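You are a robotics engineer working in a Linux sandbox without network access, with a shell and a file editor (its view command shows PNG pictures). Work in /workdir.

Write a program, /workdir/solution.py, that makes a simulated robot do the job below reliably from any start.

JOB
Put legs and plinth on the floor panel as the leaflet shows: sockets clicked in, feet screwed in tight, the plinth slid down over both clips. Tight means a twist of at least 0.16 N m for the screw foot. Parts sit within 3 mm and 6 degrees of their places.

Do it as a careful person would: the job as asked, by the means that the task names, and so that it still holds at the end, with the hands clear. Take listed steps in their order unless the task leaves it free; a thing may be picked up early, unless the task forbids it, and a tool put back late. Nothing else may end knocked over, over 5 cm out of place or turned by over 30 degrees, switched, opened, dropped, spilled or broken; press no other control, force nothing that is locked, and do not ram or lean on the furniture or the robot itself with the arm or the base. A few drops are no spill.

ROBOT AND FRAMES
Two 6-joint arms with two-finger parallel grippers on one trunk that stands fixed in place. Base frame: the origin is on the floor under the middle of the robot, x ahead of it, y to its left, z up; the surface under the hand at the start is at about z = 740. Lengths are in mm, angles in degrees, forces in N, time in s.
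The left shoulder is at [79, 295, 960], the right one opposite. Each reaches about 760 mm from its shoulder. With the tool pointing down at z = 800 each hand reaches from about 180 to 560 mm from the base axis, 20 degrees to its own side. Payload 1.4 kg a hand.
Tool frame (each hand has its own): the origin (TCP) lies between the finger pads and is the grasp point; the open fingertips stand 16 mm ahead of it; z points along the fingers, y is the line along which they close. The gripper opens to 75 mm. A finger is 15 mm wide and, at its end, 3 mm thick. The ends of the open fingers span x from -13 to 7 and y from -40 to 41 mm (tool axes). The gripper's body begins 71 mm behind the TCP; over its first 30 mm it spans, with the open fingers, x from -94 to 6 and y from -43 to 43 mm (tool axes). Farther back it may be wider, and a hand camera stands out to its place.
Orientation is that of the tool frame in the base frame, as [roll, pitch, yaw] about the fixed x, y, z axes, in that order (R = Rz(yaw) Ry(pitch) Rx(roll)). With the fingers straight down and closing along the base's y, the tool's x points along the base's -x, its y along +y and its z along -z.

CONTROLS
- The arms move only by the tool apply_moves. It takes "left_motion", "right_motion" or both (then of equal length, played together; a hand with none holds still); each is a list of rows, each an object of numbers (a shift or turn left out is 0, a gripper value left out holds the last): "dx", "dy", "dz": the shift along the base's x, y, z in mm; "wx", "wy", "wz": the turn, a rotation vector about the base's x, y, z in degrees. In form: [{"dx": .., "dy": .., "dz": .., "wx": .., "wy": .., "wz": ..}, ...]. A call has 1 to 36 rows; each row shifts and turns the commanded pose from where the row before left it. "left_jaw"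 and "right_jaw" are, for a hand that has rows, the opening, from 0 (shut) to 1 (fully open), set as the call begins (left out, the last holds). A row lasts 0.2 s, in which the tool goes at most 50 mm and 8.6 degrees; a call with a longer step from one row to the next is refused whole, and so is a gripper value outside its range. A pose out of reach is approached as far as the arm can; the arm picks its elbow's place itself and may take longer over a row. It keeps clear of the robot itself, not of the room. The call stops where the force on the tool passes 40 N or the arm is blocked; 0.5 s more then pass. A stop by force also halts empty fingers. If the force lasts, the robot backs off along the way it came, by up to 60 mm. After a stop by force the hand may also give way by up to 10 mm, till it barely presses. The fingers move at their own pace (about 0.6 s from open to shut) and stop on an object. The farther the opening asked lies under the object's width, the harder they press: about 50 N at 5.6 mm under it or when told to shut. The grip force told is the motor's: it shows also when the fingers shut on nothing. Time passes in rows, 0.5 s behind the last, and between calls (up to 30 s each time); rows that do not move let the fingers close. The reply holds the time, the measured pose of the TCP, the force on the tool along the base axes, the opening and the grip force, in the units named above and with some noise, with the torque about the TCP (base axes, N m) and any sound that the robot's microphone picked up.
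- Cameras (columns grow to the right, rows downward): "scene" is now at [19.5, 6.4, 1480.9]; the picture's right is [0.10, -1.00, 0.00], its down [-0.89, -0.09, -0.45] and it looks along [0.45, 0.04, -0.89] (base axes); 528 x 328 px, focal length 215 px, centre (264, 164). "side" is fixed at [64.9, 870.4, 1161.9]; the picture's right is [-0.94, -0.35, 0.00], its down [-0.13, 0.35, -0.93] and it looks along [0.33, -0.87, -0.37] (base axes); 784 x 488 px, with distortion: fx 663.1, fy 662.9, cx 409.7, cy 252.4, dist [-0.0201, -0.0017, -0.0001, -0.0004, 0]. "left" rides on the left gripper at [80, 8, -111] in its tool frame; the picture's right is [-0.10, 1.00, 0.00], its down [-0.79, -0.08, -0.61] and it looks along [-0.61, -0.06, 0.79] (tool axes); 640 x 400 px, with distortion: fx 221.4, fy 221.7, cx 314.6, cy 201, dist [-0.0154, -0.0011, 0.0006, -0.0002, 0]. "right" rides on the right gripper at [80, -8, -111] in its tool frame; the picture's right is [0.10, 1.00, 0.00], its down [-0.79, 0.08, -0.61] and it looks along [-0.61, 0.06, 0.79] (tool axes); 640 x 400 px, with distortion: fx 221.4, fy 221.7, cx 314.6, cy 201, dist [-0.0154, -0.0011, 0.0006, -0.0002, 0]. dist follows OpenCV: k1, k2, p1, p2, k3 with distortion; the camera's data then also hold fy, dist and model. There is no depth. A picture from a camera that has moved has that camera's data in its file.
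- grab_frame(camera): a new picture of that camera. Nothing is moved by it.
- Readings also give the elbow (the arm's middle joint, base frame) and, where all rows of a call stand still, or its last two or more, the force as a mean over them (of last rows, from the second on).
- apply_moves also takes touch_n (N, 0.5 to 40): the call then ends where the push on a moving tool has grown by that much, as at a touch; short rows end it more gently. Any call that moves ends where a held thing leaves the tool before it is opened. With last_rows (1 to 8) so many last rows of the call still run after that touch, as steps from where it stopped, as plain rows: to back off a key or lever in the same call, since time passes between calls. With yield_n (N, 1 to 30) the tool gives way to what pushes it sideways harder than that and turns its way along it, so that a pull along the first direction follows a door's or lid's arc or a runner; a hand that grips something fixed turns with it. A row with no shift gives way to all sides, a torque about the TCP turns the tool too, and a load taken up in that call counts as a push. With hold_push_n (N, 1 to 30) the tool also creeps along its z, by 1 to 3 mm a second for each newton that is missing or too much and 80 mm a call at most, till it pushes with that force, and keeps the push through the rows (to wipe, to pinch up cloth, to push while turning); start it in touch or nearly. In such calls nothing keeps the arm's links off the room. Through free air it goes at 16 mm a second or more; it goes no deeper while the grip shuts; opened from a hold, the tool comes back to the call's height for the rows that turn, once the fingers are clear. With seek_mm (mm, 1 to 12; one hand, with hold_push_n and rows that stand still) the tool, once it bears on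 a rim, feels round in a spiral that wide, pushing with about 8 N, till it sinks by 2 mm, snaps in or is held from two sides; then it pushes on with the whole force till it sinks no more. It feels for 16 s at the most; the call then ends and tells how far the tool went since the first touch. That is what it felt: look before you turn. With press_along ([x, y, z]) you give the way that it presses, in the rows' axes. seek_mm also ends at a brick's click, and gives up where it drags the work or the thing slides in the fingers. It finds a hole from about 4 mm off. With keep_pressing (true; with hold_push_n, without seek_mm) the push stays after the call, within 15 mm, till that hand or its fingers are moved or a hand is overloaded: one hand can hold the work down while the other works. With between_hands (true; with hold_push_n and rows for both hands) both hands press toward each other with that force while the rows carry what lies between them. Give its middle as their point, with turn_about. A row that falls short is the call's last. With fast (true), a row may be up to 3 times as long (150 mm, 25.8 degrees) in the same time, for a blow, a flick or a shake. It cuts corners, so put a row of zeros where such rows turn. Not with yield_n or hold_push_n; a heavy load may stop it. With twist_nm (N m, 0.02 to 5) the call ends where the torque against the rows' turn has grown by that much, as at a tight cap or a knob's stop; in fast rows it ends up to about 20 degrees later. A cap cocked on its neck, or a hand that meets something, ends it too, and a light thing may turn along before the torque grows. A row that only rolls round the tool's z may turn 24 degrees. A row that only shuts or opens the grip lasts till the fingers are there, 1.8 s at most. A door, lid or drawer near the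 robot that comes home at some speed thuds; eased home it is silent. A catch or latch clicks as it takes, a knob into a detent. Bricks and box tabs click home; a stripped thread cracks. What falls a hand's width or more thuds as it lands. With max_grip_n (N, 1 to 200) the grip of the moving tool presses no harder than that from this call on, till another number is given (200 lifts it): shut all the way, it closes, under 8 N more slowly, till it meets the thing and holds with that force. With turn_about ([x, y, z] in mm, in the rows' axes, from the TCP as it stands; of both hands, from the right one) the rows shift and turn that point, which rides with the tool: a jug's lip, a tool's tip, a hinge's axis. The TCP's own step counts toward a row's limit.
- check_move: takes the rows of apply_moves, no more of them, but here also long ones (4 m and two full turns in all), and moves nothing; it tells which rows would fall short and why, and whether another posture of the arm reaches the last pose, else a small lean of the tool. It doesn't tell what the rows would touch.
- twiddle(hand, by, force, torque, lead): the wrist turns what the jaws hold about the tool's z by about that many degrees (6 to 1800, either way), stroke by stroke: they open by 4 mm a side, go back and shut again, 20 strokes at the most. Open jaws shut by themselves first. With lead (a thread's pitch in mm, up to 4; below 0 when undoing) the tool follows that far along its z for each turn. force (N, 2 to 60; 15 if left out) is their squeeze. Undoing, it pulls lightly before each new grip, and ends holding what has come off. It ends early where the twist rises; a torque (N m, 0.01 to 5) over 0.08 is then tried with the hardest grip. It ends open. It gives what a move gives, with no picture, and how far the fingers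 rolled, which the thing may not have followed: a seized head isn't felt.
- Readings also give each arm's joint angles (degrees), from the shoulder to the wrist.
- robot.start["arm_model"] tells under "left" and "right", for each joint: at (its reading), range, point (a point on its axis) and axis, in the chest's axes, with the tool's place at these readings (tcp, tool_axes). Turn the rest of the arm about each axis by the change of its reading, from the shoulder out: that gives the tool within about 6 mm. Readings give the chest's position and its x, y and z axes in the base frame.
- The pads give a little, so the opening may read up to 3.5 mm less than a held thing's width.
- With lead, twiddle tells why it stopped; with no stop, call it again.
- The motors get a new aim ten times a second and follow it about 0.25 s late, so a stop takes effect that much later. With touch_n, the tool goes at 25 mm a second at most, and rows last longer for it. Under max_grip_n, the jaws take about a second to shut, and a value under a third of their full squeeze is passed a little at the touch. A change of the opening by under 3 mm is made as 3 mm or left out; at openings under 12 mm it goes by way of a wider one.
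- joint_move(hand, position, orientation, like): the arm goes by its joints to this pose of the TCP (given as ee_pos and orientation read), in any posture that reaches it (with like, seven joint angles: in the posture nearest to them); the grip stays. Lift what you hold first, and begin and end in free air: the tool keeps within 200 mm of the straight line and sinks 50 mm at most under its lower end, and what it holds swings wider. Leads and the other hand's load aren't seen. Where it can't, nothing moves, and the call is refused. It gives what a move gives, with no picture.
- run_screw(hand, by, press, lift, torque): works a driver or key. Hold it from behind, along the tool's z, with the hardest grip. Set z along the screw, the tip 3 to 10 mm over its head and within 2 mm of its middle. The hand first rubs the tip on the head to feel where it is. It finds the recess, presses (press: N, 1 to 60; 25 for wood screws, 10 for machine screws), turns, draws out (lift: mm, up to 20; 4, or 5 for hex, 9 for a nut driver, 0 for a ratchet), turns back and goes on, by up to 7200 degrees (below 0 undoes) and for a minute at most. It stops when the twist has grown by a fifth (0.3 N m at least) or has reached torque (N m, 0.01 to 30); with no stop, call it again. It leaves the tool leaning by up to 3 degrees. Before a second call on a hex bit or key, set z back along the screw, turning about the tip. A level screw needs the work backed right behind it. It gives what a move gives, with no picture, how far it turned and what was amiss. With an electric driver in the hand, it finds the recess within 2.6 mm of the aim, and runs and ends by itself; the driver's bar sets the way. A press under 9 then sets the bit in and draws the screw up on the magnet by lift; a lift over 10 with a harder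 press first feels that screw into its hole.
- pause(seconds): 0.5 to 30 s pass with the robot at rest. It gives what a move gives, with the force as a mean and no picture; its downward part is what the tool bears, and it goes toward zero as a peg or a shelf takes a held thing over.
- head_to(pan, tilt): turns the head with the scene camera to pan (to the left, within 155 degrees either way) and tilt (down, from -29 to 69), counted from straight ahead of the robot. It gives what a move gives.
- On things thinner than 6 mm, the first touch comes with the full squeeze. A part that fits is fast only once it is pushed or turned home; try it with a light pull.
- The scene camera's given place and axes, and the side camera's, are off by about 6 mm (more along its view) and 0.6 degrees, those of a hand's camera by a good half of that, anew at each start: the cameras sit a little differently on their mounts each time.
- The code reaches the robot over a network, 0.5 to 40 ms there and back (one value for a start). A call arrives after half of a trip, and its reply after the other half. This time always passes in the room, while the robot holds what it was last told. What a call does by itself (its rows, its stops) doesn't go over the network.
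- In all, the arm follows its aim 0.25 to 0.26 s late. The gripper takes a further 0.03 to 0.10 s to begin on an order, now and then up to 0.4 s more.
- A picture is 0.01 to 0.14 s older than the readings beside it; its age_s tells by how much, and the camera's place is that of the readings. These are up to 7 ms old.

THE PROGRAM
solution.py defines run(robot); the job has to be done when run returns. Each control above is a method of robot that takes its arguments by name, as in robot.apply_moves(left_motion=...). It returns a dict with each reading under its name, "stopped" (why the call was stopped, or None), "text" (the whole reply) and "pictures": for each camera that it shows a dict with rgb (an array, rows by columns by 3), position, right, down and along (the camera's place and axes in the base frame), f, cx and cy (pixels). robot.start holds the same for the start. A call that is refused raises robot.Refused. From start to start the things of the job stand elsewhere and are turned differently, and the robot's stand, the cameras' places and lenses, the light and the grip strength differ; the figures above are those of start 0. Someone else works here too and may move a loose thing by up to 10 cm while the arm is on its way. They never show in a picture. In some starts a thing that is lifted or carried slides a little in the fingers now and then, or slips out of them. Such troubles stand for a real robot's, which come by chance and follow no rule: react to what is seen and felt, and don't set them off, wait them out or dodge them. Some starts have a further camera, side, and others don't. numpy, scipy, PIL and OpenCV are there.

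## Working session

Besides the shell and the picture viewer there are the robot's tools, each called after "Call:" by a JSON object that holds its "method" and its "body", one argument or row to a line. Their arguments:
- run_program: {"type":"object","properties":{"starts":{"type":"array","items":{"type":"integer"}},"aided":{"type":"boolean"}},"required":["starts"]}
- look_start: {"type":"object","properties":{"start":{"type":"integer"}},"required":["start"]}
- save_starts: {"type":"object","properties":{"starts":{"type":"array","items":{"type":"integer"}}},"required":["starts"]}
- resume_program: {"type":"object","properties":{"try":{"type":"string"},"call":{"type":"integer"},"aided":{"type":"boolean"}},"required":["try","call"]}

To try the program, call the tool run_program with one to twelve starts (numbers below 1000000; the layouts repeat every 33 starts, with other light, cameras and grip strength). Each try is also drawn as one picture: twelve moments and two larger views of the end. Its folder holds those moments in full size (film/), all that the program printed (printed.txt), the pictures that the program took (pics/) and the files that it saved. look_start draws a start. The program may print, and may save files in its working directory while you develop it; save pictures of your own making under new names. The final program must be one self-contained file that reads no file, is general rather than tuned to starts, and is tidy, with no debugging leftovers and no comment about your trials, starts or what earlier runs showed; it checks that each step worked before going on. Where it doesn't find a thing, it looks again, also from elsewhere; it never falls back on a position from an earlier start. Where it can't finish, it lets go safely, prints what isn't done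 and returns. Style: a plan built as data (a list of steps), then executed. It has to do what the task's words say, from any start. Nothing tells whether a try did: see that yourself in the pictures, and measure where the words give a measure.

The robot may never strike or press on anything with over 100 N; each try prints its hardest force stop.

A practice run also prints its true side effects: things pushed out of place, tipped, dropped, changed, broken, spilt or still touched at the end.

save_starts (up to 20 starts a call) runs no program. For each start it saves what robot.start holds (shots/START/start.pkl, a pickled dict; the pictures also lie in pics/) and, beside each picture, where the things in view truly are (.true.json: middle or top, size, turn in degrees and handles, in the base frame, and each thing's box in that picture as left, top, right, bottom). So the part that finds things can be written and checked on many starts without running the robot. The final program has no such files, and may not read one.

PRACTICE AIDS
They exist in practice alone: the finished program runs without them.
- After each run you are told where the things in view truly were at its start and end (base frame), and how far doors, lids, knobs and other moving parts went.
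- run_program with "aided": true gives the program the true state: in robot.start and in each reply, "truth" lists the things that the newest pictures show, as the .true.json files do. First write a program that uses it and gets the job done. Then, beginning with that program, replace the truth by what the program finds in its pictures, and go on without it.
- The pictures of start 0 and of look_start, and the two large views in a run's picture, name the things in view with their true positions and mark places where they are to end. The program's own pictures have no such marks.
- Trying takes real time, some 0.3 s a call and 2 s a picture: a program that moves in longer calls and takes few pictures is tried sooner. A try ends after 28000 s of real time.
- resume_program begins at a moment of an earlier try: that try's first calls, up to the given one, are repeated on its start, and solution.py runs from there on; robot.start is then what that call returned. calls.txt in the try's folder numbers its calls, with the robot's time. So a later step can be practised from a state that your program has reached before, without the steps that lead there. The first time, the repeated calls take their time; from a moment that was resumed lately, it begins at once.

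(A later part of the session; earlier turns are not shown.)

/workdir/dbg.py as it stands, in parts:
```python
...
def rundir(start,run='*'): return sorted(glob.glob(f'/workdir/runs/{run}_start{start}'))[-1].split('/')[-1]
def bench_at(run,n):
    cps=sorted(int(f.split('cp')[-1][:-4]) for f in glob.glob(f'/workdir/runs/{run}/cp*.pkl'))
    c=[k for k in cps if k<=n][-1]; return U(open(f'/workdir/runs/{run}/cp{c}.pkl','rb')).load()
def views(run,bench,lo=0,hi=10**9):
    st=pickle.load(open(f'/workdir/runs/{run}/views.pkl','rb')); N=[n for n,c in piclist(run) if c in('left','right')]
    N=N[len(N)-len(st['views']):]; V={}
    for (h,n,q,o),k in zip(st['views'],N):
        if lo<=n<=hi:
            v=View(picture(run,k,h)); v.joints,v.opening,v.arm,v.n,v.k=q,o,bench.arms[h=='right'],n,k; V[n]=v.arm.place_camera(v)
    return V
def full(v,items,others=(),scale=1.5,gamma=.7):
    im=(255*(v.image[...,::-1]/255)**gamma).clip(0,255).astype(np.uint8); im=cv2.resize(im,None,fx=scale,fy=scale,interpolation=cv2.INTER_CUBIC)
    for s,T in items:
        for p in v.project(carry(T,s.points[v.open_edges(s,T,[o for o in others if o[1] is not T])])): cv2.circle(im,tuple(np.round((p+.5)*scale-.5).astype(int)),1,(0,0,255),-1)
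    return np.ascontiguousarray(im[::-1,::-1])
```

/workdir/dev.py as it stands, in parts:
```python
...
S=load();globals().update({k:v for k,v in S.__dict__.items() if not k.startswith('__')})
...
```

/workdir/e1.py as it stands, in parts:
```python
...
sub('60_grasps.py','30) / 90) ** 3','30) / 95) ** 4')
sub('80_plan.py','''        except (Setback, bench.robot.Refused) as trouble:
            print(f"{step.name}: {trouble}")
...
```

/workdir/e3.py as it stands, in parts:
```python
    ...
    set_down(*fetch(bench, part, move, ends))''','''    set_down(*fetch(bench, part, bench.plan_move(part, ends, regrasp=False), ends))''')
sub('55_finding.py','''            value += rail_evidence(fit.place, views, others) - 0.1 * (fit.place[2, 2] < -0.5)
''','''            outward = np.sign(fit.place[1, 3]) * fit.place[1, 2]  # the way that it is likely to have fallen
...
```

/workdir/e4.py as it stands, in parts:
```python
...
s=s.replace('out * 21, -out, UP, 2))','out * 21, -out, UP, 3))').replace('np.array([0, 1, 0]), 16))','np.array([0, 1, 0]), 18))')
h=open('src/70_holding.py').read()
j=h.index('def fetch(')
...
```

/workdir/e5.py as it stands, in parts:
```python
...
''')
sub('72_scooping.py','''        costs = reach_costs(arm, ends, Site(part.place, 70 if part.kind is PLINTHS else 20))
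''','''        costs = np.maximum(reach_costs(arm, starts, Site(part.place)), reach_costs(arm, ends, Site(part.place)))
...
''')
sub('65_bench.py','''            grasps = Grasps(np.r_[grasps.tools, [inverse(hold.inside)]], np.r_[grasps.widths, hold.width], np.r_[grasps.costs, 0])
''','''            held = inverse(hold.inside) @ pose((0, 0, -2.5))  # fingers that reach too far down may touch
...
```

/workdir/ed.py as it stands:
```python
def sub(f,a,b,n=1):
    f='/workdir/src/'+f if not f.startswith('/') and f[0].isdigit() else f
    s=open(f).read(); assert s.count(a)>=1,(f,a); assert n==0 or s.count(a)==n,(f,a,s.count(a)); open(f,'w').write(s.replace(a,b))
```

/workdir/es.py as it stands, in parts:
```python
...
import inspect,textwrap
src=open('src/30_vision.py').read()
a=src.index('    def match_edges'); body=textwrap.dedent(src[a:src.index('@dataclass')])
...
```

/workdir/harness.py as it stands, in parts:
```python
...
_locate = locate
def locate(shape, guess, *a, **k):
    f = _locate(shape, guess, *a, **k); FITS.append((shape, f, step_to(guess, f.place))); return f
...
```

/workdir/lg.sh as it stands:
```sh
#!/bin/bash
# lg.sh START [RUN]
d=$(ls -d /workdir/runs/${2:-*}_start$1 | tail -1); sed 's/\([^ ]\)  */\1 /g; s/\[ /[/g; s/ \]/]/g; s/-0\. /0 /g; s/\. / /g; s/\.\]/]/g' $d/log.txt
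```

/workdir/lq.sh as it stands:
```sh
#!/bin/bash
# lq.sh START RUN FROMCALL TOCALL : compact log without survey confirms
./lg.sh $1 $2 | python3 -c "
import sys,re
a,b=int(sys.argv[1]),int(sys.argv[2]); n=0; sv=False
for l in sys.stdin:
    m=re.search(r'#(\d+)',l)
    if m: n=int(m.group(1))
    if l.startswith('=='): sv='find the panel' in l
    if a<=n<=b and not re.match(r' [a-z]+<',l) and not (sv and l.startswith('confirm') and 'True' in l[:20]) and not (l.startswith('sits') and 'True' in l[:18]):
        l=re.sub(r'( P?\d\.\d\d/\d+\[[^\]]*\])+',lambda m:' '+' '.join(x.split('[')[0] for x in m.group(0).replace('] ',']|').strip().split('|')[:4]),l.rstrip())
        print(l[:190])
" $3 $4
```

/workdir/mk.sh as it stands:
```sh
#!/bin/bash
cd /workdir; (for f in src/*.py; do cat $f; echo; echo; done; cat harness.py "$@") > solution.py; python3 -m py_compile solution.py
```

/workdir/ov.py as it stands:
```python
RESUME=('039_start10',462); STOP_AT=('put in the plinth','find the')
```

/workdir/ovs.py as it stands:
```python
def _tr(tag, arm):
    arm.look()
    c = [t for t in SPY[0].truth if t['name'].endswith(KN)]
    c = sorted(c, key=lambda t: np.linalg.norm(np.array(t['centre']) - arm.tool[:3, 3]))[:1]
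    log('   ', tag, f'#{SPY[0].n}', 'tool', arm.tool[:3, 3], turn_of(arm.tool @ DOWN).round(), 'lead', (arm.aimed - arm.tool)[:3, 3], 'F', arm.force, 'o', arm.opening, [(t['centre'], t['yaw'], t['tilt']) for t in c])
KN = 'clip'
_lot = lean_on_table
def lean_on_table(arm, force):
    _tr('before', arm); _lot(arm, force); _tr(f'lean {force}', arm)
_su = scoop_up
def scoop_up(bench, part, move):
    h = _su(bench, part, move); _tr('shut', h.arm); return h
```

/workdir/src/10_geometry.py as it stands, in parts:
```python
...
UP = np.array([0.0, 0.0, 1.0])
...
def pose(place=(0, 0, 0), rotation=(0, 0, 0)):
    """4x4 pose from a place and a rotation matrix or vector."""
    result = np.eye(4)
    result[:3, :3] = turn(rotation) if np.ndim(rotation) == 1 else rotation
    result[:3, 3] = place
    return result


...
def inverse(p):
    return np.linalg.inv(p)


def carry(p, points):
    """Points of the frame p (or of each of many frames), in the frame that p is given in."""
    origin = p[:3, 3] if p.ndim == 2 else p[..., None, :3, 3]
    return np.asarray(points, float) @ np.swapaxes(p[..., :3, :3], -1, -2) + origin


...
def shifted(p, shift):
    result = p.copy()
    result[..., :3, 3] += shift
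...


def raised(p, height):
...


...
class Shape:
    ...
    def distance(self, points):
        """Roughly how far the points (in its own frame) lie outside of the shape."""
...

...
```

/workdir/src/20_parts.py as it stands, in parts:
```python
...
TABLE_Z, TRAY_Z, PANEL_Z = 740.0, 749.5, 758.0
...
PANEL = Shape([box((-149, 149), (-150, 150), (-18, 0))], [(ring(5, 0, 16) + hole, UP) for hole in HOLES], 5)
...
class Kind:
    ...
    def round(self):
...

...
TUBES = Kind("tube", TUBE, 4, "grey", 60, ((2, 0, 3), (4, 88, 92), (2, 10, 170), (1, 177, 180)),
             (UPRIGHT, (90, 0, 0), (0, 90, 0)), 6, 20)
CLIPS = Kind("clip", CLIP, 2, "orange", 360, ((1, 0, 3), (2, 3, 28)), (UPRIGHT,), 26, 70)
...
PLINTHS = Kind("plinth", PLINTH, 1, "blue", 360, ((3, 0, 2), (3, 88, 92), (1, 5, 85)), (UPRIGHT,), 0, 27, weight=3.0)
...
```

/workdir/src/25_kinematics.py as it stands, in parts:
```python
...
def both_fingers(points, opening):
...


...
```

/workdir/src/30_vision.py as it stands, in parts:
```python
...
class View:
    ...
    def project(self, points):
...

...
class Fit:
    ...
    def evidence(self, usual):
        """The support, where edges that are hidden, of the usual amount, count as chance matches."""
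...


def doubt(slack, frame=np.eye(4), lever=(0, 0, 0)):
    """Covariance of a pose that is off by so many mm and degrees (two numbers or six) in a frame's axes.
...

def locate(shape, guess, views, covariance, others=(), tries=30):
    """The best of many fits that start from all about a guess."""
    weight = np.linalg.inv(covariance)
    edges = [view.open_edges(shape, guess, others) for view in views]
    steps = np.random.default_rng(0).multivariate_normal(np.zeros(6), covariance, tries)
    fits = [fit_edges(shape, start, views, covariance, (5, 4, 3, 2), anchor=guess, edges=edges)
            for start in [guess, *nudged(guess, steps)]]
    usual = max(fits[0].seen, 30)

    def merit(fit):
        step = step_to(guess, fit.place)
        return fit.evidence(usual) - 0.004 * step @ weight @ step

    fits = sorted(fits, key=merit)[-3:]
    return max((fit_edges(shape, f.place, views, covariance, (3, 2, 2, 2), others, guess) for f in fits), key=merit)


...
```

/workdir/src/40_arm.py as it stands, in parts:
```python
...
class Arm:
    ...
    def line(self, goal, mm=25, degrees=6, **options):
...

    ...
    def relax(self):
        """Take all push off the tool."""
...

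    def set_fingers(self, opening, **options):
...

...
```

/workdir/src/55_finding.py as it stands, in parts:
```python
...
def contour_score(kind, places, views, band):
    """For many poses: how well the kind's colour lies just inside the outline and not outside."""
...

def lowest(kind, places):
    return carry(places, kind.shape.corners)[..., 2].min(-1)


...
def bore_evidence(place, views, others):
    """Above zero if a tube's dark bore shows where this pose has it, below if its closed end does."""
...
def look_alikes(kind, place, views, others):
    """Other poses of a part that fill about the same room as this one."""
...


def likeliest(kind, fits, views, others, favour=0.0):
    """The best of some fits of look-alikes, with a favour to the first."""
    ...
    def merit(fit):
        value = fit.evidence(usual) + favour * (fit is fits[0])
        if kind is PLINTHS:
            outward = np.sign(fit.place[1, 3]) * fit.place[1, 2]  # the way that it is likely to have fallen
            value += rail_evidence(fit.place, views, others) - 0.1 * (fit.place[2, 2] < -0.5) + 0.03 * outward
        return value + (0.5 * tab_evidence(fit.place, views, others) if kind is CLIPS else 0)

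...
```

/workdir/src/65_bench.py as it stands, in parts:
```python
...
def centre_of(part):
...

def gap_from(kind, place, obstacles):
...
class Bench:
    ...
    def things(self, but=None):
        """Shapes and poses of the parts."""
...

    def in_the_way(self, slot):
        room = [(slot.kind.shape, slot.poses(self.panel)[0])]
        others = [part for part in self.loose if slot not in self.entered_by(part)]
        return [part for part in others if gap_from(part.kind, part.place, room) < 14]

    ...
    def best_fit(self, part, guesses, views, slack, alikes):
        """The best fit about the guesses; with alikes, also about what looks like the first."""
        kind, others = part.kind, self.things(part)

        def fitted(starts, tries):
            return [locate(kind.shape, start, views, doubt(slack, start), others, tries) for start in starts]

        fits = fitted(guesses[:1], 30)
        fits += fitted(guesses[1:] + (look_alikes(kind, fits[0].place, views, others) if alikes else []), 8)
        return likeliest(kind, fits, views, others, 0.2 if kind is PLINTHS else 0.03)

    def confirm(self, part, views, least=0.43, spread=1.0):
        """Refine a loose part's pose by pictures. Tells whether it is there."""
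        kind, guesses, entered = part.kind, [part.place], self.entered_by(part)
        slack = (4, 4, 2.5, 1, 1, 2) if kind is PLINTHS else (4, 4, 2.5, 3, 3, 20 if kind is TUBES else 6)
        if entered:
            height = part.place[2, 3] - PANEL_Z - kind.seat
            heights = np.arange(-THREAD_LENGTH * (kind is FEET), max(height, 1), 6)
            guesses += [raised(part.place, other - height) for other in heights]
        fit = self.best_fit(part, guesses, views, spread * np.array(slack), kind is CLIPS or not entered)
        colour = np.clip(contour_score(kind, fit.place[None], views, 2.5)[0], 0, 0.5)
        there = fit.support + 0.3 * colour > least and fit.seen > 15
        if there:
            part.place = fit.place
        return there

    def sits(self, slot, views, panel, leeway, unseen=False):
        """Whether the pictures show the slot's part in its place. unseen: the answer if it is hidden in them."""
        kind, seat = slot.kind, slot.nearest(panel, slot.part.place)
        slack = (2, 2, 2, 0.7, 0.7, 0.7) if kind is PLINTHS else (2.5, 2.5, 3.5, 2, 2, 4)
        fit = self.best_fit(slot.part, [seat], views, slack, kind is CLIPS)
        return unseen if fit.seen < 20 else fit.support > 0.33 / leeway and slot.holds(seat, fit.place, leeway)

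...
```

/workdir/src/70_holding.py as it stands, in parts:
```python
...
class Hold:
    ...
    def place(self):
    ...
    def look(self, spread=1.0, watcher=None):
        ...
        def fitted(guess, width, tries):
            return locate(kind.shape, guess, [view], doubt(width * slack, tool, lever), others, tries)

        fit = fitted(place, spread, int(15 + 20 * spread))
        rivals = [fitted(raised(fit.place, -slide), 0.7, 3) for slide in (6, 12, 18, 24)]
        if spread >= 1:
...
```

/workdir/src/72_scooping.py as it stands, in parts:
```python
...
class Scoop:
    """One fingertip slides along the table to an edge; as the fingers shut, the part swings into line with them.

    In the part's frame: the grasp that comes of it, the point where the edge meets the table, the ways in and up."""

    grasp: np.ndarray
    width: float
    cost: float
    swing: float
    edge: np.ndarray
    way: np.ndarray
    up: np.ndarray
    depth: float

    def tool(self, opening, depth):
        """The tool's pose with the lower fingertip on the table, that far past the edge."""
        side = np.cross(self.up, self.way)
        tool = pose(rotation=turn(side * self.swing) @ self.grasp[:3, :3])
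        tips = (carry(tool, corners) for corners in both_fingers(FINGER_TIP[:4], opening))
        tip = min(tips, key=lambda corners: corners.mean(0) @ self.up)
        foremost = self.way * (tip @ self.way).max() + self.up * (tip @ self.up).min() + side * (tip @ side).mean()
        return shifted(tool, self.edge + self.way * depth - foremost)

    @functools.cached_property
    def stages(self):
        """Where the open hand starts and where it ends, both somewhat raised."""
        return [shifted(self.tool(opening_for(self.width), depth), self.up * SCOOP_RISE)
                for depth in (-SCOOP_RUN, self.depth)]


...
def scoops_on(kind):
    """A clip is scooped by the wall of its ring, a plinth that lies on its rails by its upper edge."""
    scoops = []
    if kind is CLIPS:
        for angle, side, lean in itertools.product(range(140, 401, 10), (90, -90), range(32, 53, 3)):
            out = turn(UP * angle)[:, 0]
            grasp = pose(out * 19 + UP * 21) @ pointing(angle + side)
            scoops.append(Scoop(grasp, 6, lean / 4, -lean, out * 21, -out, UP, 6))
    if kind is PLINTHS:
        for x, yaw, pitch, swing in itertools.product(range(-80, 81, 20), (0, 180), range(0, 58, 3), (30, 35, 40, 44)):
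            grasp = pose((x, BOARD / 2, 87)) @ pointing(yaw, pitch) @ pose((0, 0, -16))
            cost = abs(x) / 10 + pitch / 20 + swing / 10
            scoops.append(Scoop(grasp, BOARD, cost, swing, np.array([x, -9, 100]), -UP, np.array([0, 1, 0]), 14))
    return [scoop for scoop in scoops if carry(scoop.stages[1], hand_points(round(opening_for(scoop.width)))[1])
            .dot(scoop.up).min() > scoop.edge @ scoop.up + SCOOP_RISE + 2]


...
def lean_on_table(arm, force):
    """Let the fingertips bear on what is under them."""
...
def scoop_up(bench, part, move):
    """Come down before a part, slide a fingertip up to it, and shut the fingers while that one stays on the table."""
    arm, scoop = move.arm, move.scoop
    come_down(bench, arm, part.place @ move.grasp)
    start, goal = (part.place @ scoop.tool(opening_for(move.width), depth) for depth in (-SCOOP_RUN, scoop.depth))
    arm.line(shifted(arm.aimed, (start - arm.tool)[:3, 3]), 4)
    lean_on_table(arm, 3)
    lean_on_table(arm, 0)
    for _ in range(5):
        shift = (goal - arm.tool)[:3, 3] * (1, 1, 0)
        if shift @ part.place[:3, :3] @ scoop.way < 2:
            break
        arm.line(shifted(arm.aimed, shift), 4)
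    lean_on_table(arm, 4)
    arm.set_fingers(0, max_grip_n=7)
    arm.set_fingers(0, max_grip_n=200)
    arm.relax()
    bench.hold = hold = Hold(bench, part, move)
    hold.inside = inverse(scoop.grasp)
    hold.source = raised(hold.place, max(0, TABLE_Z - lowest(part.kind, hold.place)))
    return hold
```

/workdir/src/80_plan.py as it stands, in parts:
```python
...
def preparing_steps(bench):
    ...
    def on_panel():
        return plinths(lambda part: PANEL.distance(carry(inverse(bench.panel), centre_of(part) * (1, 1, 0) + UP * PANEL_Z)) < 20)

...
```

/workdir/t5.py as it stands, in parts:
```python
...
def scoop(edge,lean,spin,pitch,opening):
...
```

View /workdir/v/a.png

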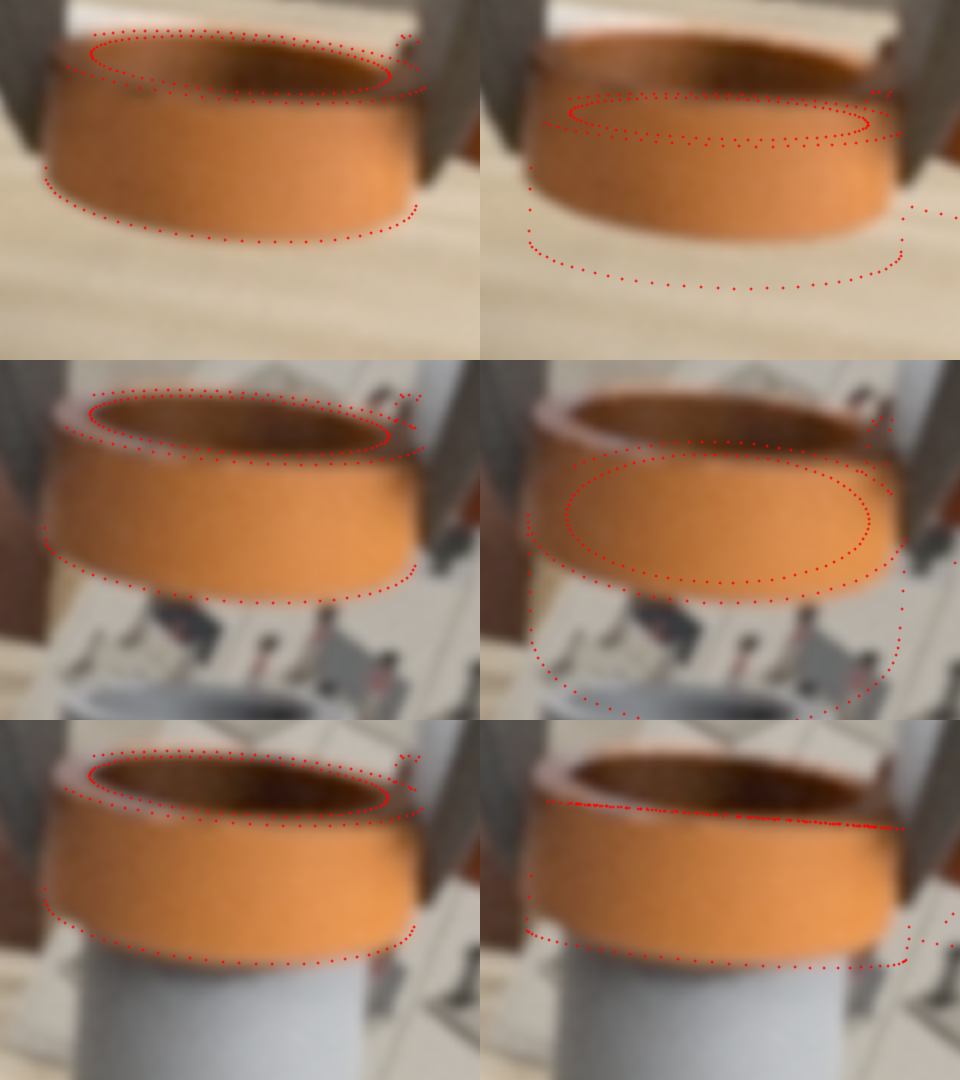

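```bash
cd /workdir && python3 - <<'E'
from ed import sub
sub('30_vision.py', '''def locate(shape, guess, views, covariance, others=(), tries=30):
    """The best of many fits that start from all about a guess."""''', '''def locate(shape, guess, views, covariance, others=(), tries=30, liking=lambda place: 0):
    """The best of many fits that start from all about a guess. liking: what else speaks for a pose."""''')
sub('30_vision.py', "return fit.evidence(usual) - 0.004 * step @ weight @ step", "return fit.evidence(usual) - 0.004 * step @ weight @ step + liking(fit.place)")
sub('55_finding.py', '''def lowest(kind, places):''', '''def colour_evidence(kind, views, place):
    return 0.35 * contour_score(kind, place[None], views, 2.5)[0]


def locate_part(kind, guess, views, covariance, others, tries):
    return locate(kind.shape, guess, views, covariance, others, tries, functools.partial(colour_evidence, kind, views))


def lowest(kind, places):''')
sub('55_finding.py', '''        value = fit.evidence(usual) + favour * (fit is fits[0])
''', '''        value = fit.evidence(usual) + colour_evidence(kind, views, fit.place) + favour * (fit is fits[0])
        if kind is TUBES:
            value += 0.4 * bore_evidence(fit.place, views, others)
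''')
sub('65_bench.py', '''        """The best fit about the guesses; with alikes, also about what looks like the first."""
        kind, others = part.kind, self.things(part)

        def fitted(starts, tries):
            return [locate(kind.shape, start, views, doubt(slack, start), others, tries) for start in starts]

        fits = fitted(guesses[:1], 30)
        fits += fitted(guesses[1:] + (look_alikes(kind, fits[0].place, views, others) if alikes else []), 8)
        return likeliest(kind, fits, views, others, 0.2 if kind is PLINTHS else 0.03)
''', '''        """The best fit about the guesses; with alikes, also about what looks like that."""
        kind, others = part.kind, self.things(part)

        def best_of(fit, starts):
            rivals = [locate_part(kind, start, views, doubt(slack, start), others, 8) for start in starts]
            return likeliest(kind, [fit, *rivals], views, others, 0.2 if kind is PLINTHS else 0.03)

        fit = best_of(locate_part(kind, guesses[0], views, doubt(slack, guesses[0]), others, 30), guesses[1:])
        return best_of(fit, look_alikes(kind, fit.place, views, others)) if alikes else fit
''')
sub('65_bench.py', '''        fit = self.best_fit(slot.part, [seat], views, slack, kind is CLIPS)
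''', '''        stuck = [raised(seat, kind.entry * share) for share in (0.5, 1) if kind is TUBES]
        fit = self.best_fit(slot.part, [seat, *stuck], views, slack, kind in (TUBES, CLIPS))
''')
sub('65_bench.py', '''        return [part for part in others if gap_from(part.kind, part.place, room) < 14]''',
 '''        near = [part for part in others if gap_from(part.kind, part.place, room) < 14]
        return [part for part in near if not part.kind is slot.kind is PLINTHS]''')
sub('70_holding.py', '''            return locate(kind.shape, guess, [view], doubt(width * slack, tool, lever), others, tries)

        fit = fitted(place, spread, int(15 + 20 * spread))
''', '''            return locate_part(kind, guess, [view], doubt(width * slack, tool, lever), others, tries)

        fit = fitted(place, spread, int(15 + 20 * spread))
        if kind is PLINTHS and not watcher and spread <= 1:  # seen end on, from very near: only a clear fit counts
            self.inside = inverse(tool) @ fit.place if fit.support > 0.6 and fit.seen > 30 else self.inside
            return view
''')
E
./lq.sh 44 042 0 9999 | awk '/== put in clip 1/{c++} c>=1' | grep -v "^ *\(foot\|plinth\|clip\)<\|^sits\|plan_move.*None" | cut -c1-165 | head -60
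```

```text
== put in clip 1 #316 t=631.2 real=1067
put_in( clip 1 ) #316
 plan_move #316 Move(23.5 right w42 at goal [1 -20 8] <[365 44 758] y58 t0> rest)
 plan_move #316 Move(21.9 right w42 at goal [1 -5 18] <[365 44 758] y58 t0> rest)
 choose_part #316 clip<[539 -298.8 746.9] y1 t1> Move(21.9 right w42 at goal [1 -5 18] <[365 44 758] y58 t0> rest)
 confirm #319 True clip<[539.1 -298.4 746.3] y1 t1> 0.73/165 0.73/164 0.64/152 0.63/152 TRUE d[6 1 -3] y-178 t0
 take #323 o40.0 e[-0.5 -0.5 0 0.2 0.3 -0.3] tool [-1 -5 -39]
 lift_off #325 0.26/183 0.64/188 0.69/128 0.66/135 TRUE d[7 0 -1] y-179 t0
 plan_move #325 Move(18.8 right w42 at goal [1 -4 19] <[365 44 758] y58 t0> rest)
 set_down( <[365 44 758] y58 t0> ) #325
  confirm #335 True clip<[361.3 43.2 755.5] y59 t1> 0.68/166 0.68/166 0.60/151 0.59/153 TRUE d[6 2 -2] y-121 t0
 plan_move #335 Move(26.3 right w42 at goal [5 14 -41] <[365 44 758] y58 t0> rest)
 confirm #337 True clip<[362.3 41.6 755.1] y59 t0> 0.74/155 0.75/155 0.57/151 0.58/149 TRUE d[7 1 -3] y-121 t0
 plan_move #337 Move(29.3 right w42 at goal [-41 8 153] <[365 44 758] y58 t0> rest)
 confirm #340 True clip<[360.2 43.8 755] y59 t1> 0.77/128 0.77/129 0.61/130 0.61/130 TRUE d[5 3 -3] y-121 t0
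 plan_scoop #340 Scoop(23.3 right swing -32 edge [-16 13 0] [0 0 50])
 confirm #342 True clip<[363.2 43.3 755.7] y58 t0> 0.69/149 0.69/149 0.58/144 0.60/142 TRUE d[8 2 -2] y-121 t0
 scoop_up( clip<[363.2 43.3 755.7] y58 t0> Scoop(23.3 right swing -32 edge [-16 13 0] [0 0 50]) ) #342
 lift_off #356 0.06/110 0.70/105 0.71/105 0.71/105 TRUE d[6 4 -1] y-113 t30
 plan_move #356 Move(19.3 right w6 at goal [-10 2 137] <[366.2 47.9 758] y88 t0> rest)
 set_down( <[366.2 47.9 758] y88 t0> ) #356
  confirm #366 True clip<[361.8 47.7 756.2] y90 t1> 0.66/148 0.66/148 0.68/119 0.56/151 TRUE d[6 4 -2] y-90 t0
 plan_move #366 Move(13.0 left w42 at goal [31 11 -139] <[526.3 148.3 784] y-92 t0> last)
 confirm #369 True clip<[363.3 45.1 754.6] y90 t0> 0.79/132 0.80/132 0.58/134 0.58/134 TRUE d[7 1 -3] y-90 t0
 plan_scoop #369 Scoop(25.4 right swing -32 edge [-16 -13 0] [0 0 -50])
 confirm #372 True clip<[362.6 47.2 754.9] y90 t1> 0.68/150 0.67/150 0.58/139 0.59/140 TRUE d[7 3 -3] y-90 t0
 scoop_up( clip<[362.6 47.2 754.9] y90 t1> Scoop(25.4 right swing -32 edge [-16 -13 0] [0 0 -50]) ) #372
 lift_off #388 0.08/156 0.59/157 0.63/96 0.65/94 TRUE d[6 2 0] y-99 t38
 plan_move #388 Move(19.7 right w6 at goal [-3 -13 16] <[365 44 758] y58 t0> rest)
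 set_down( <[365 44 758] y58 t0> ) #388
  confirm #399 True clip<[363.5 42.1 755.8] y58 t0> 0.71/168 0.71/168 0.67/138 0.58/157 TRUE d[8 2 -2] y-121 t0
 plan_move #399 Move(10.9 left w42 at goal [17 8 -131] <[526.3 148.3 784] y-92 t0> last)
 confirm #402 True clip<[363.7 40.9 754.8] y58 t0> 0.70/151 0.70/149 0.58/145 0.57/147 TRUE d[8 1 -3] y-121 t0
 plan_scoop #402 Scoop(23.3 right swing -32 edge [-16 13 0] [0 0 50])
 confirm #405 True clip<[363 42.6 755.4] y58 t0> 0.69/148 0.69/148 0.58/143 0.60/142 TRUE d[7 3 -3] y-121 t0
 scoop_up( clip<[363 42.6 755.4] y58 t0> Scoop(23.3 right swing -32 edge [-16 13 0] [0 0 50]) ) #405
 lift_off #421 0.06/106 0.70/108 0.71/108 0.69/108 TRUE d[6 4 -1] y-115 t31
 plan_move #421 Move(19.3 right w6 at goal [-6 1 137] <[366.2 47.9 758] y88 t0> rest)
 set_down( <[366.2 47.9 758] y88 t0> ) #421
  confirm #431 True clip<[362.1 44.1 756.8] y88 t1> 0.65/154 0.65/153 0.66/133 0.57/156 TRUE d[6 3 -1] y-92 t0
 plan_move #431 Move(11.1 left w42 at goal [29 13 -129] <[526.3 148.3 784] y-92 t0> last)
SETBACK no way was found to bring the clip to its place
== find the panel and the parts #431 t=858.2 real=1378
free_hands( ) #431
survey #470 panel <[441.9 44.7 758] y-92 t0> missing []
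== put in clip 1 #470 t=936.7 real=1443
put_in( clip 1 ) #470
 plan_move #470 Move(11.2 left w42 at goal [23 10 -130] <[525.5 146.9 784] y-92 t0> last)
 choose_part #470 clip<[362.1 42 757.1] y88 t1> Move(11.2 left w42 at goal [23 10 -130] <[525.5 146.9 784] y-92 t0> last)
 confirm #472 True clip<[363.2 42 754.9] y88 t1> 0.73/140 0.74/135 0.57/138 0.58/138 TRUE d[7 1 -3] y-92 t0
 plan_scoop #472 Scoop(24.5 right swing -32 edge [-16 -13 0] [0 0 -50])
 confirm #475 True clip<[362.4 44.1 754.8] y88 t0> 0.63/149 0.64/149 0.56/137 0.56/139 TRUE d[6 3 -3] y-92 t0
 scoop_up( clip<[362.4 44.1 754.8] y88 t0> Scoop(24.5 right swing -32 edge [-16 -13 0] [0 0 -50]) ) #475
 lift_off #489 0.09/152 0.64/154 0.69/97 0.63/106 TRUE d[6 3 -1] y-104 t32
 plan_move #489 Move(19.0 right w6 at goal [0 -4 18] <[363.8 43.3 758] y58 t0> rest)
 set_down( <[363.8 43.3 758] y58 t0> ) #489
  confirm #499 True clip<[360.9 41.1 754.8] y59 t1> 0.69/167 0.70/167 0.66/136 0.56/159 TRUE d[7 3 -3] y-120 t0
 plan_scoop #499 Scoop(23.1 right swing -32 edge [-16 13 0] [0 0 50])
 confirm #501 True clip<[360.6 42.3 755.6] y59 t0> 0.68/149 0.68/149 0.57/143 0.60/142 TRUE d[7 4 -2] y-120 t0
 scoop_up( clip<[360.6 42.3 755.6] y59 t0> Scoop(23.1 right swing -32 edge [-16 13 0] [0 0 50]) ) #501
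```

```bash
cd /workdir && python3 - <<'E'
from ed import sub
sub('65_bench.py', '''        if there:
            part.place = fit.place
        return there
''', '''        if there:
            sunk = PANEL_Z - lowest(kind, fit.place)
            part.place = raised(fit.place, sunk * (0 < sunk < 6 and self.over_panel(part) and not entered))
        return there
''')
sub('65_bench.py', '''    def in_the_way(self, slot):''', '''    def over_panel(self, part, margin=0):
        return np.abs(carry(inverse(self.panel), centre_of(part))[:2]).max() < 150 + margin

    def in_the_way(self, slot):''')
sub('80_plan.py', '''lambda part: PANEL.distance(carry(inverse(bench.panel), centre_of(part) * (1, 1, 0) + UP * PANEL_Z)) < 20)''', '''lambda part: bench.over_panel(part, 20))''')
E
./lq.sh 44 042 0 9999 | awk '/== put in the plinth/{c++} c>=1' | grep -v "^ *\(foot\)<\|^sits" | cut -c1-185 | head -40;  ./lg.sh 44 042 | grep -m1 "plinth<"
```

```text
== put in the plinth #965 t=1922.1 real=2756
hang_plinth( the plinth ) #965
 plan_move #965 None
 plan_move #965 None
 plan_scoop #965 Scoop(35.4 right swing 44 edge [-20 -9 100] [0 -45 0])
 choose_part #965 plinth<[534.1 -417.6 746.8] y10 t90> Scoop(35.4 right swing 44 edge [-20 -9 100] [0 -45 0])
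 confirm #967 True plinth<[534.5 -416.3 747.7] y10 t90> 0.68/129 0.48/183 0.69/128 0.53/169 TRUE d[6 0 -2] y-170 t90
 scoop_up( plinth<[534.5 -416.3 747.7] y10 t90> Scoop(35.4 right swing 44 edge [-20 -9 100] [0 -45 0]) ) #967
   !! #979 stopped in row 1 (right hand): the held thing left the tool; the commanded pose is now the measured one None
SETBACK the right arm was stopped: stopped in row 1 (right hand): the held thing left the tool; the commanded pose is now the measured one
== find the panel and the parts #979 t=1948.4 real=2773
free_hands( ) #979
confirm #1019 False plinth<[534.5 -416.3 747.7] y10 t90> 0.13/988 0.11/1405 0.13/986 0.12/1421 TRUE d[9 -41 -2] y179 t101
survey #1019 panel <[442.1 44.7 758] y-92 t0> missing []
      plinth<[541.3 -375.3 756.7] y-1 t101> (65s)
== put in the plinth #1019 t=2023.4 real=2838
hang_plinth( the plinth ) #1019
 plan_move #1019 None
 plan_move #1019 None
 plan_scoop #1019 None
SETBACK no way was found to bring a plinth to its place
== find the panel and the parts #1019 t=2023.4 real=2839
free_hands( ) #1019
survey #1057 panel <[442 44.3 758] y-92 t0> missing []
      plinth<[541.4 -375.3 756.3] y-1 t101> (68s)
== put in the plinth #1057 t=2108.2 real=2907
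hang_plinth( the plinth ) #1057
 plan_move #1057 None
 plan_move #1057 None
 plan_scoop #1057 None
SETBACK no way was found to bring a plinth to its place
== find the panel and the parts #1057 t=2108.2 real=2907
END #1057 t=2108.2 real=2907
      plinth<[534.1 -417.6 746.8] y10 t90>
```

```bash
cd /workdir && sed 's/  */ /g' runs/042_start44/trace.txt | awk '$1>=966 && $1<=984' | cut -c1-170; sed 's/  */ /g' runs/037_start20/trace.txt | grep -B9 -A3 "'right_jaw': 0.0" | grep -A13 -B3 "0.48}" | tail -20 | cut -c1-150; cat > t21.py <<'E'
from dbg import *
run=rundir(44,'042'); b=bench_at(run,965); V=views(run,b,965,1019)
print(list(V))
p=[x for x in b.loose if x.kind is S.PLINTHS][0]
ks=[967]+[k for k in V if k>979 and V[k].arm.name=='right'][-6:][::2]
ims=[full(V[k],[(S.PLINTH,p.place)] if k==967 else [],scale=0.85) for k in ks]
cv2.imwrite('v/a.png',np.concatenate([np.concatenate(ims[i:i+2],1) for i in (0,2)],0))
E
python3 t21.py
```

```text
966 1928.4 r 21 {'right_jaw': 0.48} [498.9, -553.5, 827.1] F [0.1, 0.3, -0.2] T [0.01, 0.0, -0.02] o 36.0 
968 1930.5 r 6 [515.6, -533.8, 811.1] F [0.1, -1.5, -0.2] T [-0.03, 0.0, -0.01] o 36.0 
969 1932.7 r 8 [516.6, -534.6, 784.8] F [-0.8, 0.3, 0.4] T [0.02, 0.04, 0.03] o 36.0 
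970 1933.4 r 1 [514.9, -534.1, 774.8] F [-1.7, 2.3, 0.3] T [-0.01, 0.01, -0.01] o 36.0 
971 1934.1 r 1 [516.9, -535.5, 776.6] F [-0.4, 1.0, 0.3] T [-0.01, 0.0, 0.01] o 36.0 
972 1936.0 r 7 [517.6, -536.3, 766.9] F [1.0, -1.1, 1.1] T [-0.07, 0.0, -0.03] o 36.0 
973 1937.8 r 6 [517.7, -535.2, 766.0] F [-1.8, 0.9, 2.6] T [0.01, -0.02, 0.02] o 35.6 
974 1939.7 r 7 [518.6, -534.2, 767.2] F [0.1, -0.2, 0.0] T [0.0, 0.02, -0.01] o 36.0 
975 1942.4 r 11 [511.4, -513.8, 766.9] F [1.1, -1.6, -1.5] T [0.02, -0.04, 0.03] o 36.0 
976 1944.2 r 6 [511.6, -511.6, 767.0] F [0.7, -2.1, -0.3] T [0.02, -0.01, 0.02] o 36.0 
977 1946.3 r 8 [511.4, -512.1, 765.7] F [0.2, -0.3, 4.3] T [-0.02, -0.04, 0.02] o 35.6 
978 1947.4 r 1 {'max_grip_n': 7, 'right_jaw': 0.0} [511.0, -513.7, 765.6] F [1.2, -1.1, 2.9] T [0.13, -0.03, -0.03] o 30.8 
979 1948.4 r 1 {'max_grip_n': 200, 'right_jaw': 0.0} [505.6, -512.8, 753.8] F [-0.2, -0.3, 0.0] T [0.04, -0.06, -0.04] o 0.0 stopped in row 1 (right hand): the held thing
980 1952.7 r 17 {'right_jaw': 1.0} [264.9, -435.7, 959.7] F [1.1, -0.6, -0.2] T [0.01, 0.01, 0.02] o 75.2 
982 1957.0 l 15 {'left_jaw': 1.0} [357.0, 178.1, 969.1] F [-0.2, 0.3, -0.7] T [0.02, 0.01, -0.03] o 74.8 
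984 1961.8 l 21 {'left_jaw': 1.0} [368.5, 212.0, 956.4] F [0.5, -0.6, 0.1] T [-0.03, 0.02, 0.01] o 74.8 
591 1171.0 r 10 [540.0, -492.9, 846.6] F [0.9, -0.4, -4.0] T [-0.15, 0.04, 0.0] o 15.5 
593 1178.8 r 32 [403.7, 41.4, 895.0] F [-2.4, -2.9, -3.6] T [-0.01, 0.02, 0.02] o 15.5 
595 1181.7 r 7 [404.8, 42.8, 874.8] F [0.2, 0.7, -3.3] T [-0.02, 0.01, 0.0] o 15.5 
--
630 1242.0 l 1 [546.9, 60.4, 836.6] F [-2.0, 1.2, -0.8] T [-0.26, -0.04, 0.05] o 15.8 
631 1242.7 l 1 [547.1, 60.8, 836.1] F [1.7, -1.3, -1.9] T [-0.25, -0.04, 0.03] o 15.8 
632 1243.7 l 1 {'left_jaw': 0.48} [546.4, 59.9, 835.6] F [3.1, -0.5, -0.3] T [-0.01, 0.02, -0.01] o 35.8 
633 1246.0 l 9 [542.2, 81.7, 900.4] F [0.4, 0.6, -1.4] T [0.02, 0.0, 0.04] o 35.8 
635 1253.1 l 23 {'left_jaw': 1.0} [263.8, 427.3, 957.8] F [1.1, 0.5, -0.7] T [-0.01, -0.03, 0.01] o 74.8 
636 1257.2 r 18 {'right_jaw': 0.99} [427.1, -267.8, 849.8] F [0.0, 0.7, -0.6] T [0.01, 0.03, 0.01] o 75.0 
638 1259.1 r 6 [445.9, -263.4, 828.9] F [-0.7, -0.4, 0.3] T [0.01, 0.0, 0.02] o 75.0 
639 1261.3 r 8 [447.8, -263.5, 797.1] F [0.9, -1.1, -0.9] T [-0.04, 0.04, 0.0] o 75.0 
640 1262.0 r 1 [447.6, -263.5, 790.7] F [0.4, -0.3, -0.2] T [0.02, 0.02, -0.01] o 75.0 
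641 1263.4 r 1 {'max_grip_n': 200, 'right_jaw': 0.0} [447.3, -263.2, 790.5] F [0.3, -0.1, 1.7] T [0.02, 0.02, 0.04] o 52.9 
642 1265.5 r 8 [446.3, -262.9, 824.8] F [0.7, -0.7, 0.3] T [0.01, -0.02, 0.03] o 52.9 
644 1272.1 r 22 [490.4, 140.1, 921.5] F [-0.8, -1.3, -0.9] T [0.0, 0.02, 0.01] o 52.9 
646 1274.8 r 8 [493.4, 143.6, 910.2] F [-1.3, -1.3, -0.6] T [0.0, 0.0, -0.01] o 52.9 
--
706 1412.8 l 1 {'left_jaw': 1.0} [488.6, 151.2, 874.4] F [1.0, -0.2, -1.4] T [0.0, 0.0, 0.03] o 75.0 
707 1414.9 l 8 [477.0, 153.9, 936.5] F [-0.2, -0.2, -0.3] T [0.0, -0.04, 0.01] o 75.0 
[965, 967, 983, 985, 987, 990, 992, 994, 996, 998, 1000, 1002, 1004, 1006, 1009, 1011, 1013, 1015, 1017, 1019]
```

View /workdir/v/a.png

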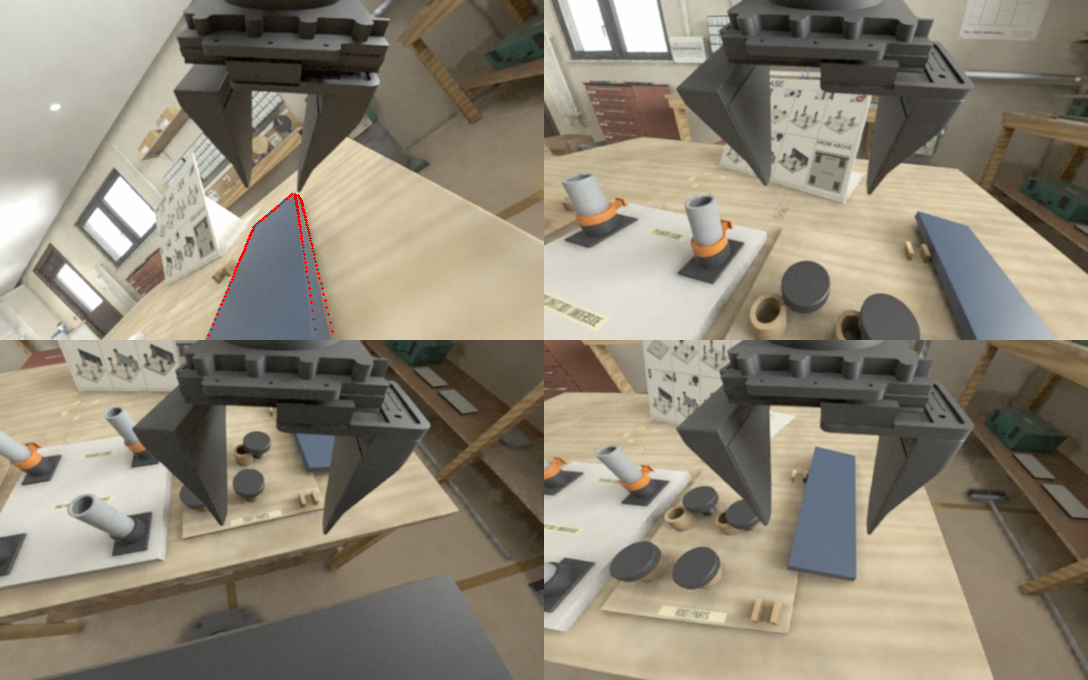

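```bash
cd /workdir && python3 - <<'E'
from ed import sub
sub('72_scooping.py', '''    depth: float

''', '''    depth: float
    pivot: float = 0  # a part that swings about its far edge, this far off, takes the hand up with it

''')
sub('72_scooping.py', "np.array([0, 1, 0]), 14))", "np.array([0, 1, 0]), 14, 95))")
sub('72_scooping.py', '''    arm.set_fingers(0, max_grip_n=7)
    arm.set_fingers(0, max_grip_n=200)
    arm.relax()
''', '''    arm.set_fingers(0, max_grip_n=10)
    if scoop.pivot:
        swing = math.radians(scoop.swing)
        arc = part.place[:3, :3] @ (scoop.up * math.sin(swing) + scoop.way * (1 - math.cos(swing)))
        lean_on_table(arm, -part.kind.weight / 2)
        arm.line(shifted(arm.aimed, scoop.pivot * arc), 6)
    arm.set_fingers(0, max_grip_n=200)
    arm.relax()
''')
E
sed -i "s/KN = 'clip'/KN = 'plinth'/" ovs.py; echo "RESUME=('042_start44',965); STOP_AT=('put in foot','find the')" > ov.py; sed -i 's/^def locate(shape, guess, \*a, \*\*k):/def locate(shape, guess, *a, **k):/' harness.py; ./mk.sh ovs.py ov.py
```

```text
(no output)
```

Call:
{"method": "resume_program", "body": {
  "try": "042_start44",
  "call": 965,
  "aided": true
}}

```text
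start 44: the program ran to its end; ended at 1950 s after 21 calls; force stops 0; side effects: none; picture: runs/043_start44/film.png
truly, at the start (base frame, mm): floor panel middle [437.0, 43.0, 749.0], turned -92.0 degrees; leg tube middle [310.0, 394.0, 794.0], turned 34.0 degrees; plinth clip middle [585.0, -177.0, 756.0], turned -133.0 degrees; leg tube middle [380.0, 238.0, 794.0], turned -163.0 degrees; plinth clip middle [533.0, -291.0, 756.0], turned -178.0 degrees; leg tube middle [518.0, 313.0, 794.0], turned 116.0 degrees; leg tube middle [632.0, 274.0, 785.0], turned 39.0 degrees; short plinth middle [537.0, -466.0, 753.0], turned -170.0 degrees; leg socket middle [383.0, 444.0, 768.0], turned -86.0 degrees; leg socket middle [569.0, 457.0, 767.0], turned -170.0 degrees; leg socket middle [390.0, 358.0, 768.0], turned -86.0 degrees; leg socket middle [605.0, 364.0, 763.0], turned 50.0 degrees; screw foot middle [368.0, -173.0, 771.0], turned -90.0 degrees; screw foot middle [368.0, -260.0, 771.0], turned -90.0 degrees; screw foot middle [485.0, -205.0, 770.0], turned 84.0 degrees; screw foot middle [461.0, -290.0, 770.0], turned 27.0 degrees
truly, at the end (base frame, mm): floor panel middle [437.0, 43.0, 749.0], turned -92.0 degrees; leg tube middle [340.0, 152.0, 809.0], turned -30.0 degrees; plinth clip middle [520.0, -64.0, 791.0], turned 89.0 degrees; leg tube middle [520.0, 145.0, 809.0], turned -152.0 degrees; plinth clip middle [528.0, 144.0, 791.0], turned 88.0 degrees; leg tube middle [513.0, -65.0, 809.0], turned 88.0 degrees; leg tube middle [333.0, -58.0, 809.0], turned -33.0 degrees; short plinth middle [535.0, -454.0, 753.0], turned -173.0 degrees; leg socket middle [333.0, -58.0, 766.0], turned -92.0 degrees; leg socket middle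 [513.0, -65.0, 766.0], turned 88.0 degrees; leg socket middle [340.0, 152.0, 766.0], turned -92.0 degrees; leg socket middle [520.0, 145.0, 766.0], turned 88.0 degrees; screw foot middle [368.0, -173.0, 771.0], turned -90.0 degrees; screw foot middle [368.0, -260.0, 771.0], turned -90.0 degrees; screw foot middle [485.0, -205.0, 770.0], turned 84.0 degrees; screw foot middle [461.0, -290.0, 770.0], turned 27.0 degrees
put in the plinth: the right arm was stopped: stopped in row 2 (right hand): the held thing left the tool; the commanded pose is now the measured one
```

```bash
cd /workdir && ./lg.sh 44 043 | cut -c1-220 | head -44
```

```text
== put in the plinth #965 t=0 real=2081
hang_plinth( the plinth ) #965
 plan_move #965 None
 plan_move #965 None
 plan_scoop #965 Scoop(35.4 right swing 44 edge [-20 -9 100] [0 -45 0])
 choose_part #965 plinth<[534.1 -417.6 746.8] y10 t90> Scoop(35.4 right swing 44 edge [-20 -9 100] [0 -45 0])
 confirm #967 True plinth<[534.6 -416.3 747.9] y10 t90> 0.69/128[1 1 1 0 0 0] 0.48/184[0 0 0 0 0 0] 0.69/129[0 0 0 0 0 0] 0.51/171[0 0 0 0 0 0] TRUE d[6 1 -2] y-170 t90
 scoop_up( plinth<[534.6 -416.3 747.9] y10 t90> Scoop(35.4 right swing 44 edge [-20 -9 100] [0 -45 0]) ) #967
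    before #972 tool [524.1 -531.5 766.4] [47 -39 -9] lead [-0.5 0.2 -6.4] F [-1.8 0.9 1] o 36.0 [([537.0, -466.0, 753.0], -170.0, 90)]
    lean 3 #974 tool [524.2 -531.8 765.9] [46 -39 -9] lead [-5.8 -0.8 -15.8] F [0.6 -1.6 3.1] o 35.6 [([537.0, -466.0, 753.0], -170.0, 90)]
    before #975 tool [524.1 -531.8 765.9] [46 -39 -9] lead [-5.8 -0.8 -15.8] F [0.6 -1.6 3.1] o 35.6 [([537.0, -466.0, 753.0], -170.0, 90)]
    lean 0 #977 tool [524.3 -530.8 769.6] [46 -39 -9] lead [-0.2 -1 -3.7] F [0.7 -0.2 0.6] o 36.0 [([537.0, -466.0, 753.0], -170.0, 90)]
    before #981 tool [519.2 -505.7 766.7] [45 -40 -9] lead [-0.7 5.9 -0.8] F [0.7 -2.7 -1.1] o 36.0 [([536.0, -462.0, 753.0], -170.0, 90)]
    lean 4 #983 tool [518.6 -506.4 765.4] [44 -40 -8] lead [-7.7 -0.4 -19.1] F [-0.7 -0.1 4.1] o 35.6 [([536.0, -462.0, 753.0], -170.0, 90)]
    before #985 tool [519 -509.5 767] [44 -40 -9] lead [-8.1 2.6 -20.7] F [0.1 -2.6 3.3] o 27.2 [([536.0, -459.0, 753.0], -171.0, 90)]
   !! #986 stopped in row 2 (right hand): the held thing left the tool; the commanded pose is now the measured one None
SETBACK the right arm was stopped: stopped in row 2 (right hand): the held thing left the tool; the commanded pose is now the measured one
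== find the panel and the parts #986 t=1949.6 real=2105
END #986 t=1949.6 real=2105
```

```bash
cd /workdir && cat > t21.py <<'E'
from dbg import *
run=rundir(44,'043'); b=bench_at(run,965); V=views(run,b,965,1019)
print(list(V))
p=[x for x in b.loose if x.kind is S.PLINTHS][0]; b.confirm(p,[V[967]])
def crop(v,items,pt,r=60,s=4.2):
    im=full(v,items,scale=s); h,w=im.shape[:2]; c=(v.project(np.array(pt,float))+.5)*s; c=np.array([w,h])-c
    for f in S.both_fingers(S.FINGER_TIP,v.opening):
        for q in v.project(S.carry(v.tool,f)): cv2.circle(im,tuple((np.array([w,h])-(q+.5)*s).astype(int)),2,(0,255,0),-1)
    return cv2.getRectSubPix(im,(int(2*r*s/1.0),int(1.6*r*s/1.0)),tuple(c))
ims=[crop(V[k],[(S.PLINTH,p.place)],S.carry(V[k].tool,(0,0,10))) for k in (974,981,983,985)]
for k in (974,981,983,985):
    v=V[k]; print(k,[S.carry(S.inverse(p.place)@v.tool,f[:4]).round(1).tolist() for f in S.both_fingers(S.FINGER_TIP,v.opening)])
cv2.imwrite('v/a.png',np.concatenate([np.concatenate(ims[i:i+2],1) for i in (0,2)],0))
E
python3 t21.py
```

```text
[967, 972, 974, 975, 977, 981, 983, 985]
974 [[[-16.5, 24.7, 93.4], [-16.5, 26.8, 91.3], [-23.5, 19.6, 88.3], [-23.5, 21.8, 86.2]], [[-16.5, -0.6, 118.5], [-16.5, -2.7, 120.6], [-23.6, -5.6, 113.4], [-23.6, -7.7, 115.5]]]
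981 [[[-16.6, 25.4, 66.7], [-16.6, 27.5, 64.5], [-23.5, 20.3, 61.7], [-23.5, 22.4, 59.5]], [[-16.6, 0.4, 92.5], [-16.6, -1.7, 94.7], [-23.5, -4.8, 87.5], [-23.5, -6.9, 89.6]]]
983 [[[-17.3, 23.7, 67.4], [-17.3, 25.8, 65.2], [-24.3, 18.5, 62.4], [-24.2, 20.6, 60.2]], [[-17.5, -0.7, 93.3], [-17.5, -2.8, 95.5], [-24.4, -5.9, 88.3], [-24.4, -8.0, 90.5]]]
985 [[[-17.3, 22.3, 73.6], [-17.3, 24.4, 71.4], [-24.2, 17.1, 68.6], [-24.1, 19.1, 66.4]], [[-17.6, 3.7, 93.4], [-17.6, 1.7, 95.6], [-24.5, -1.5, 88.4], [-24.5, -3.6, 90.6]]]
```

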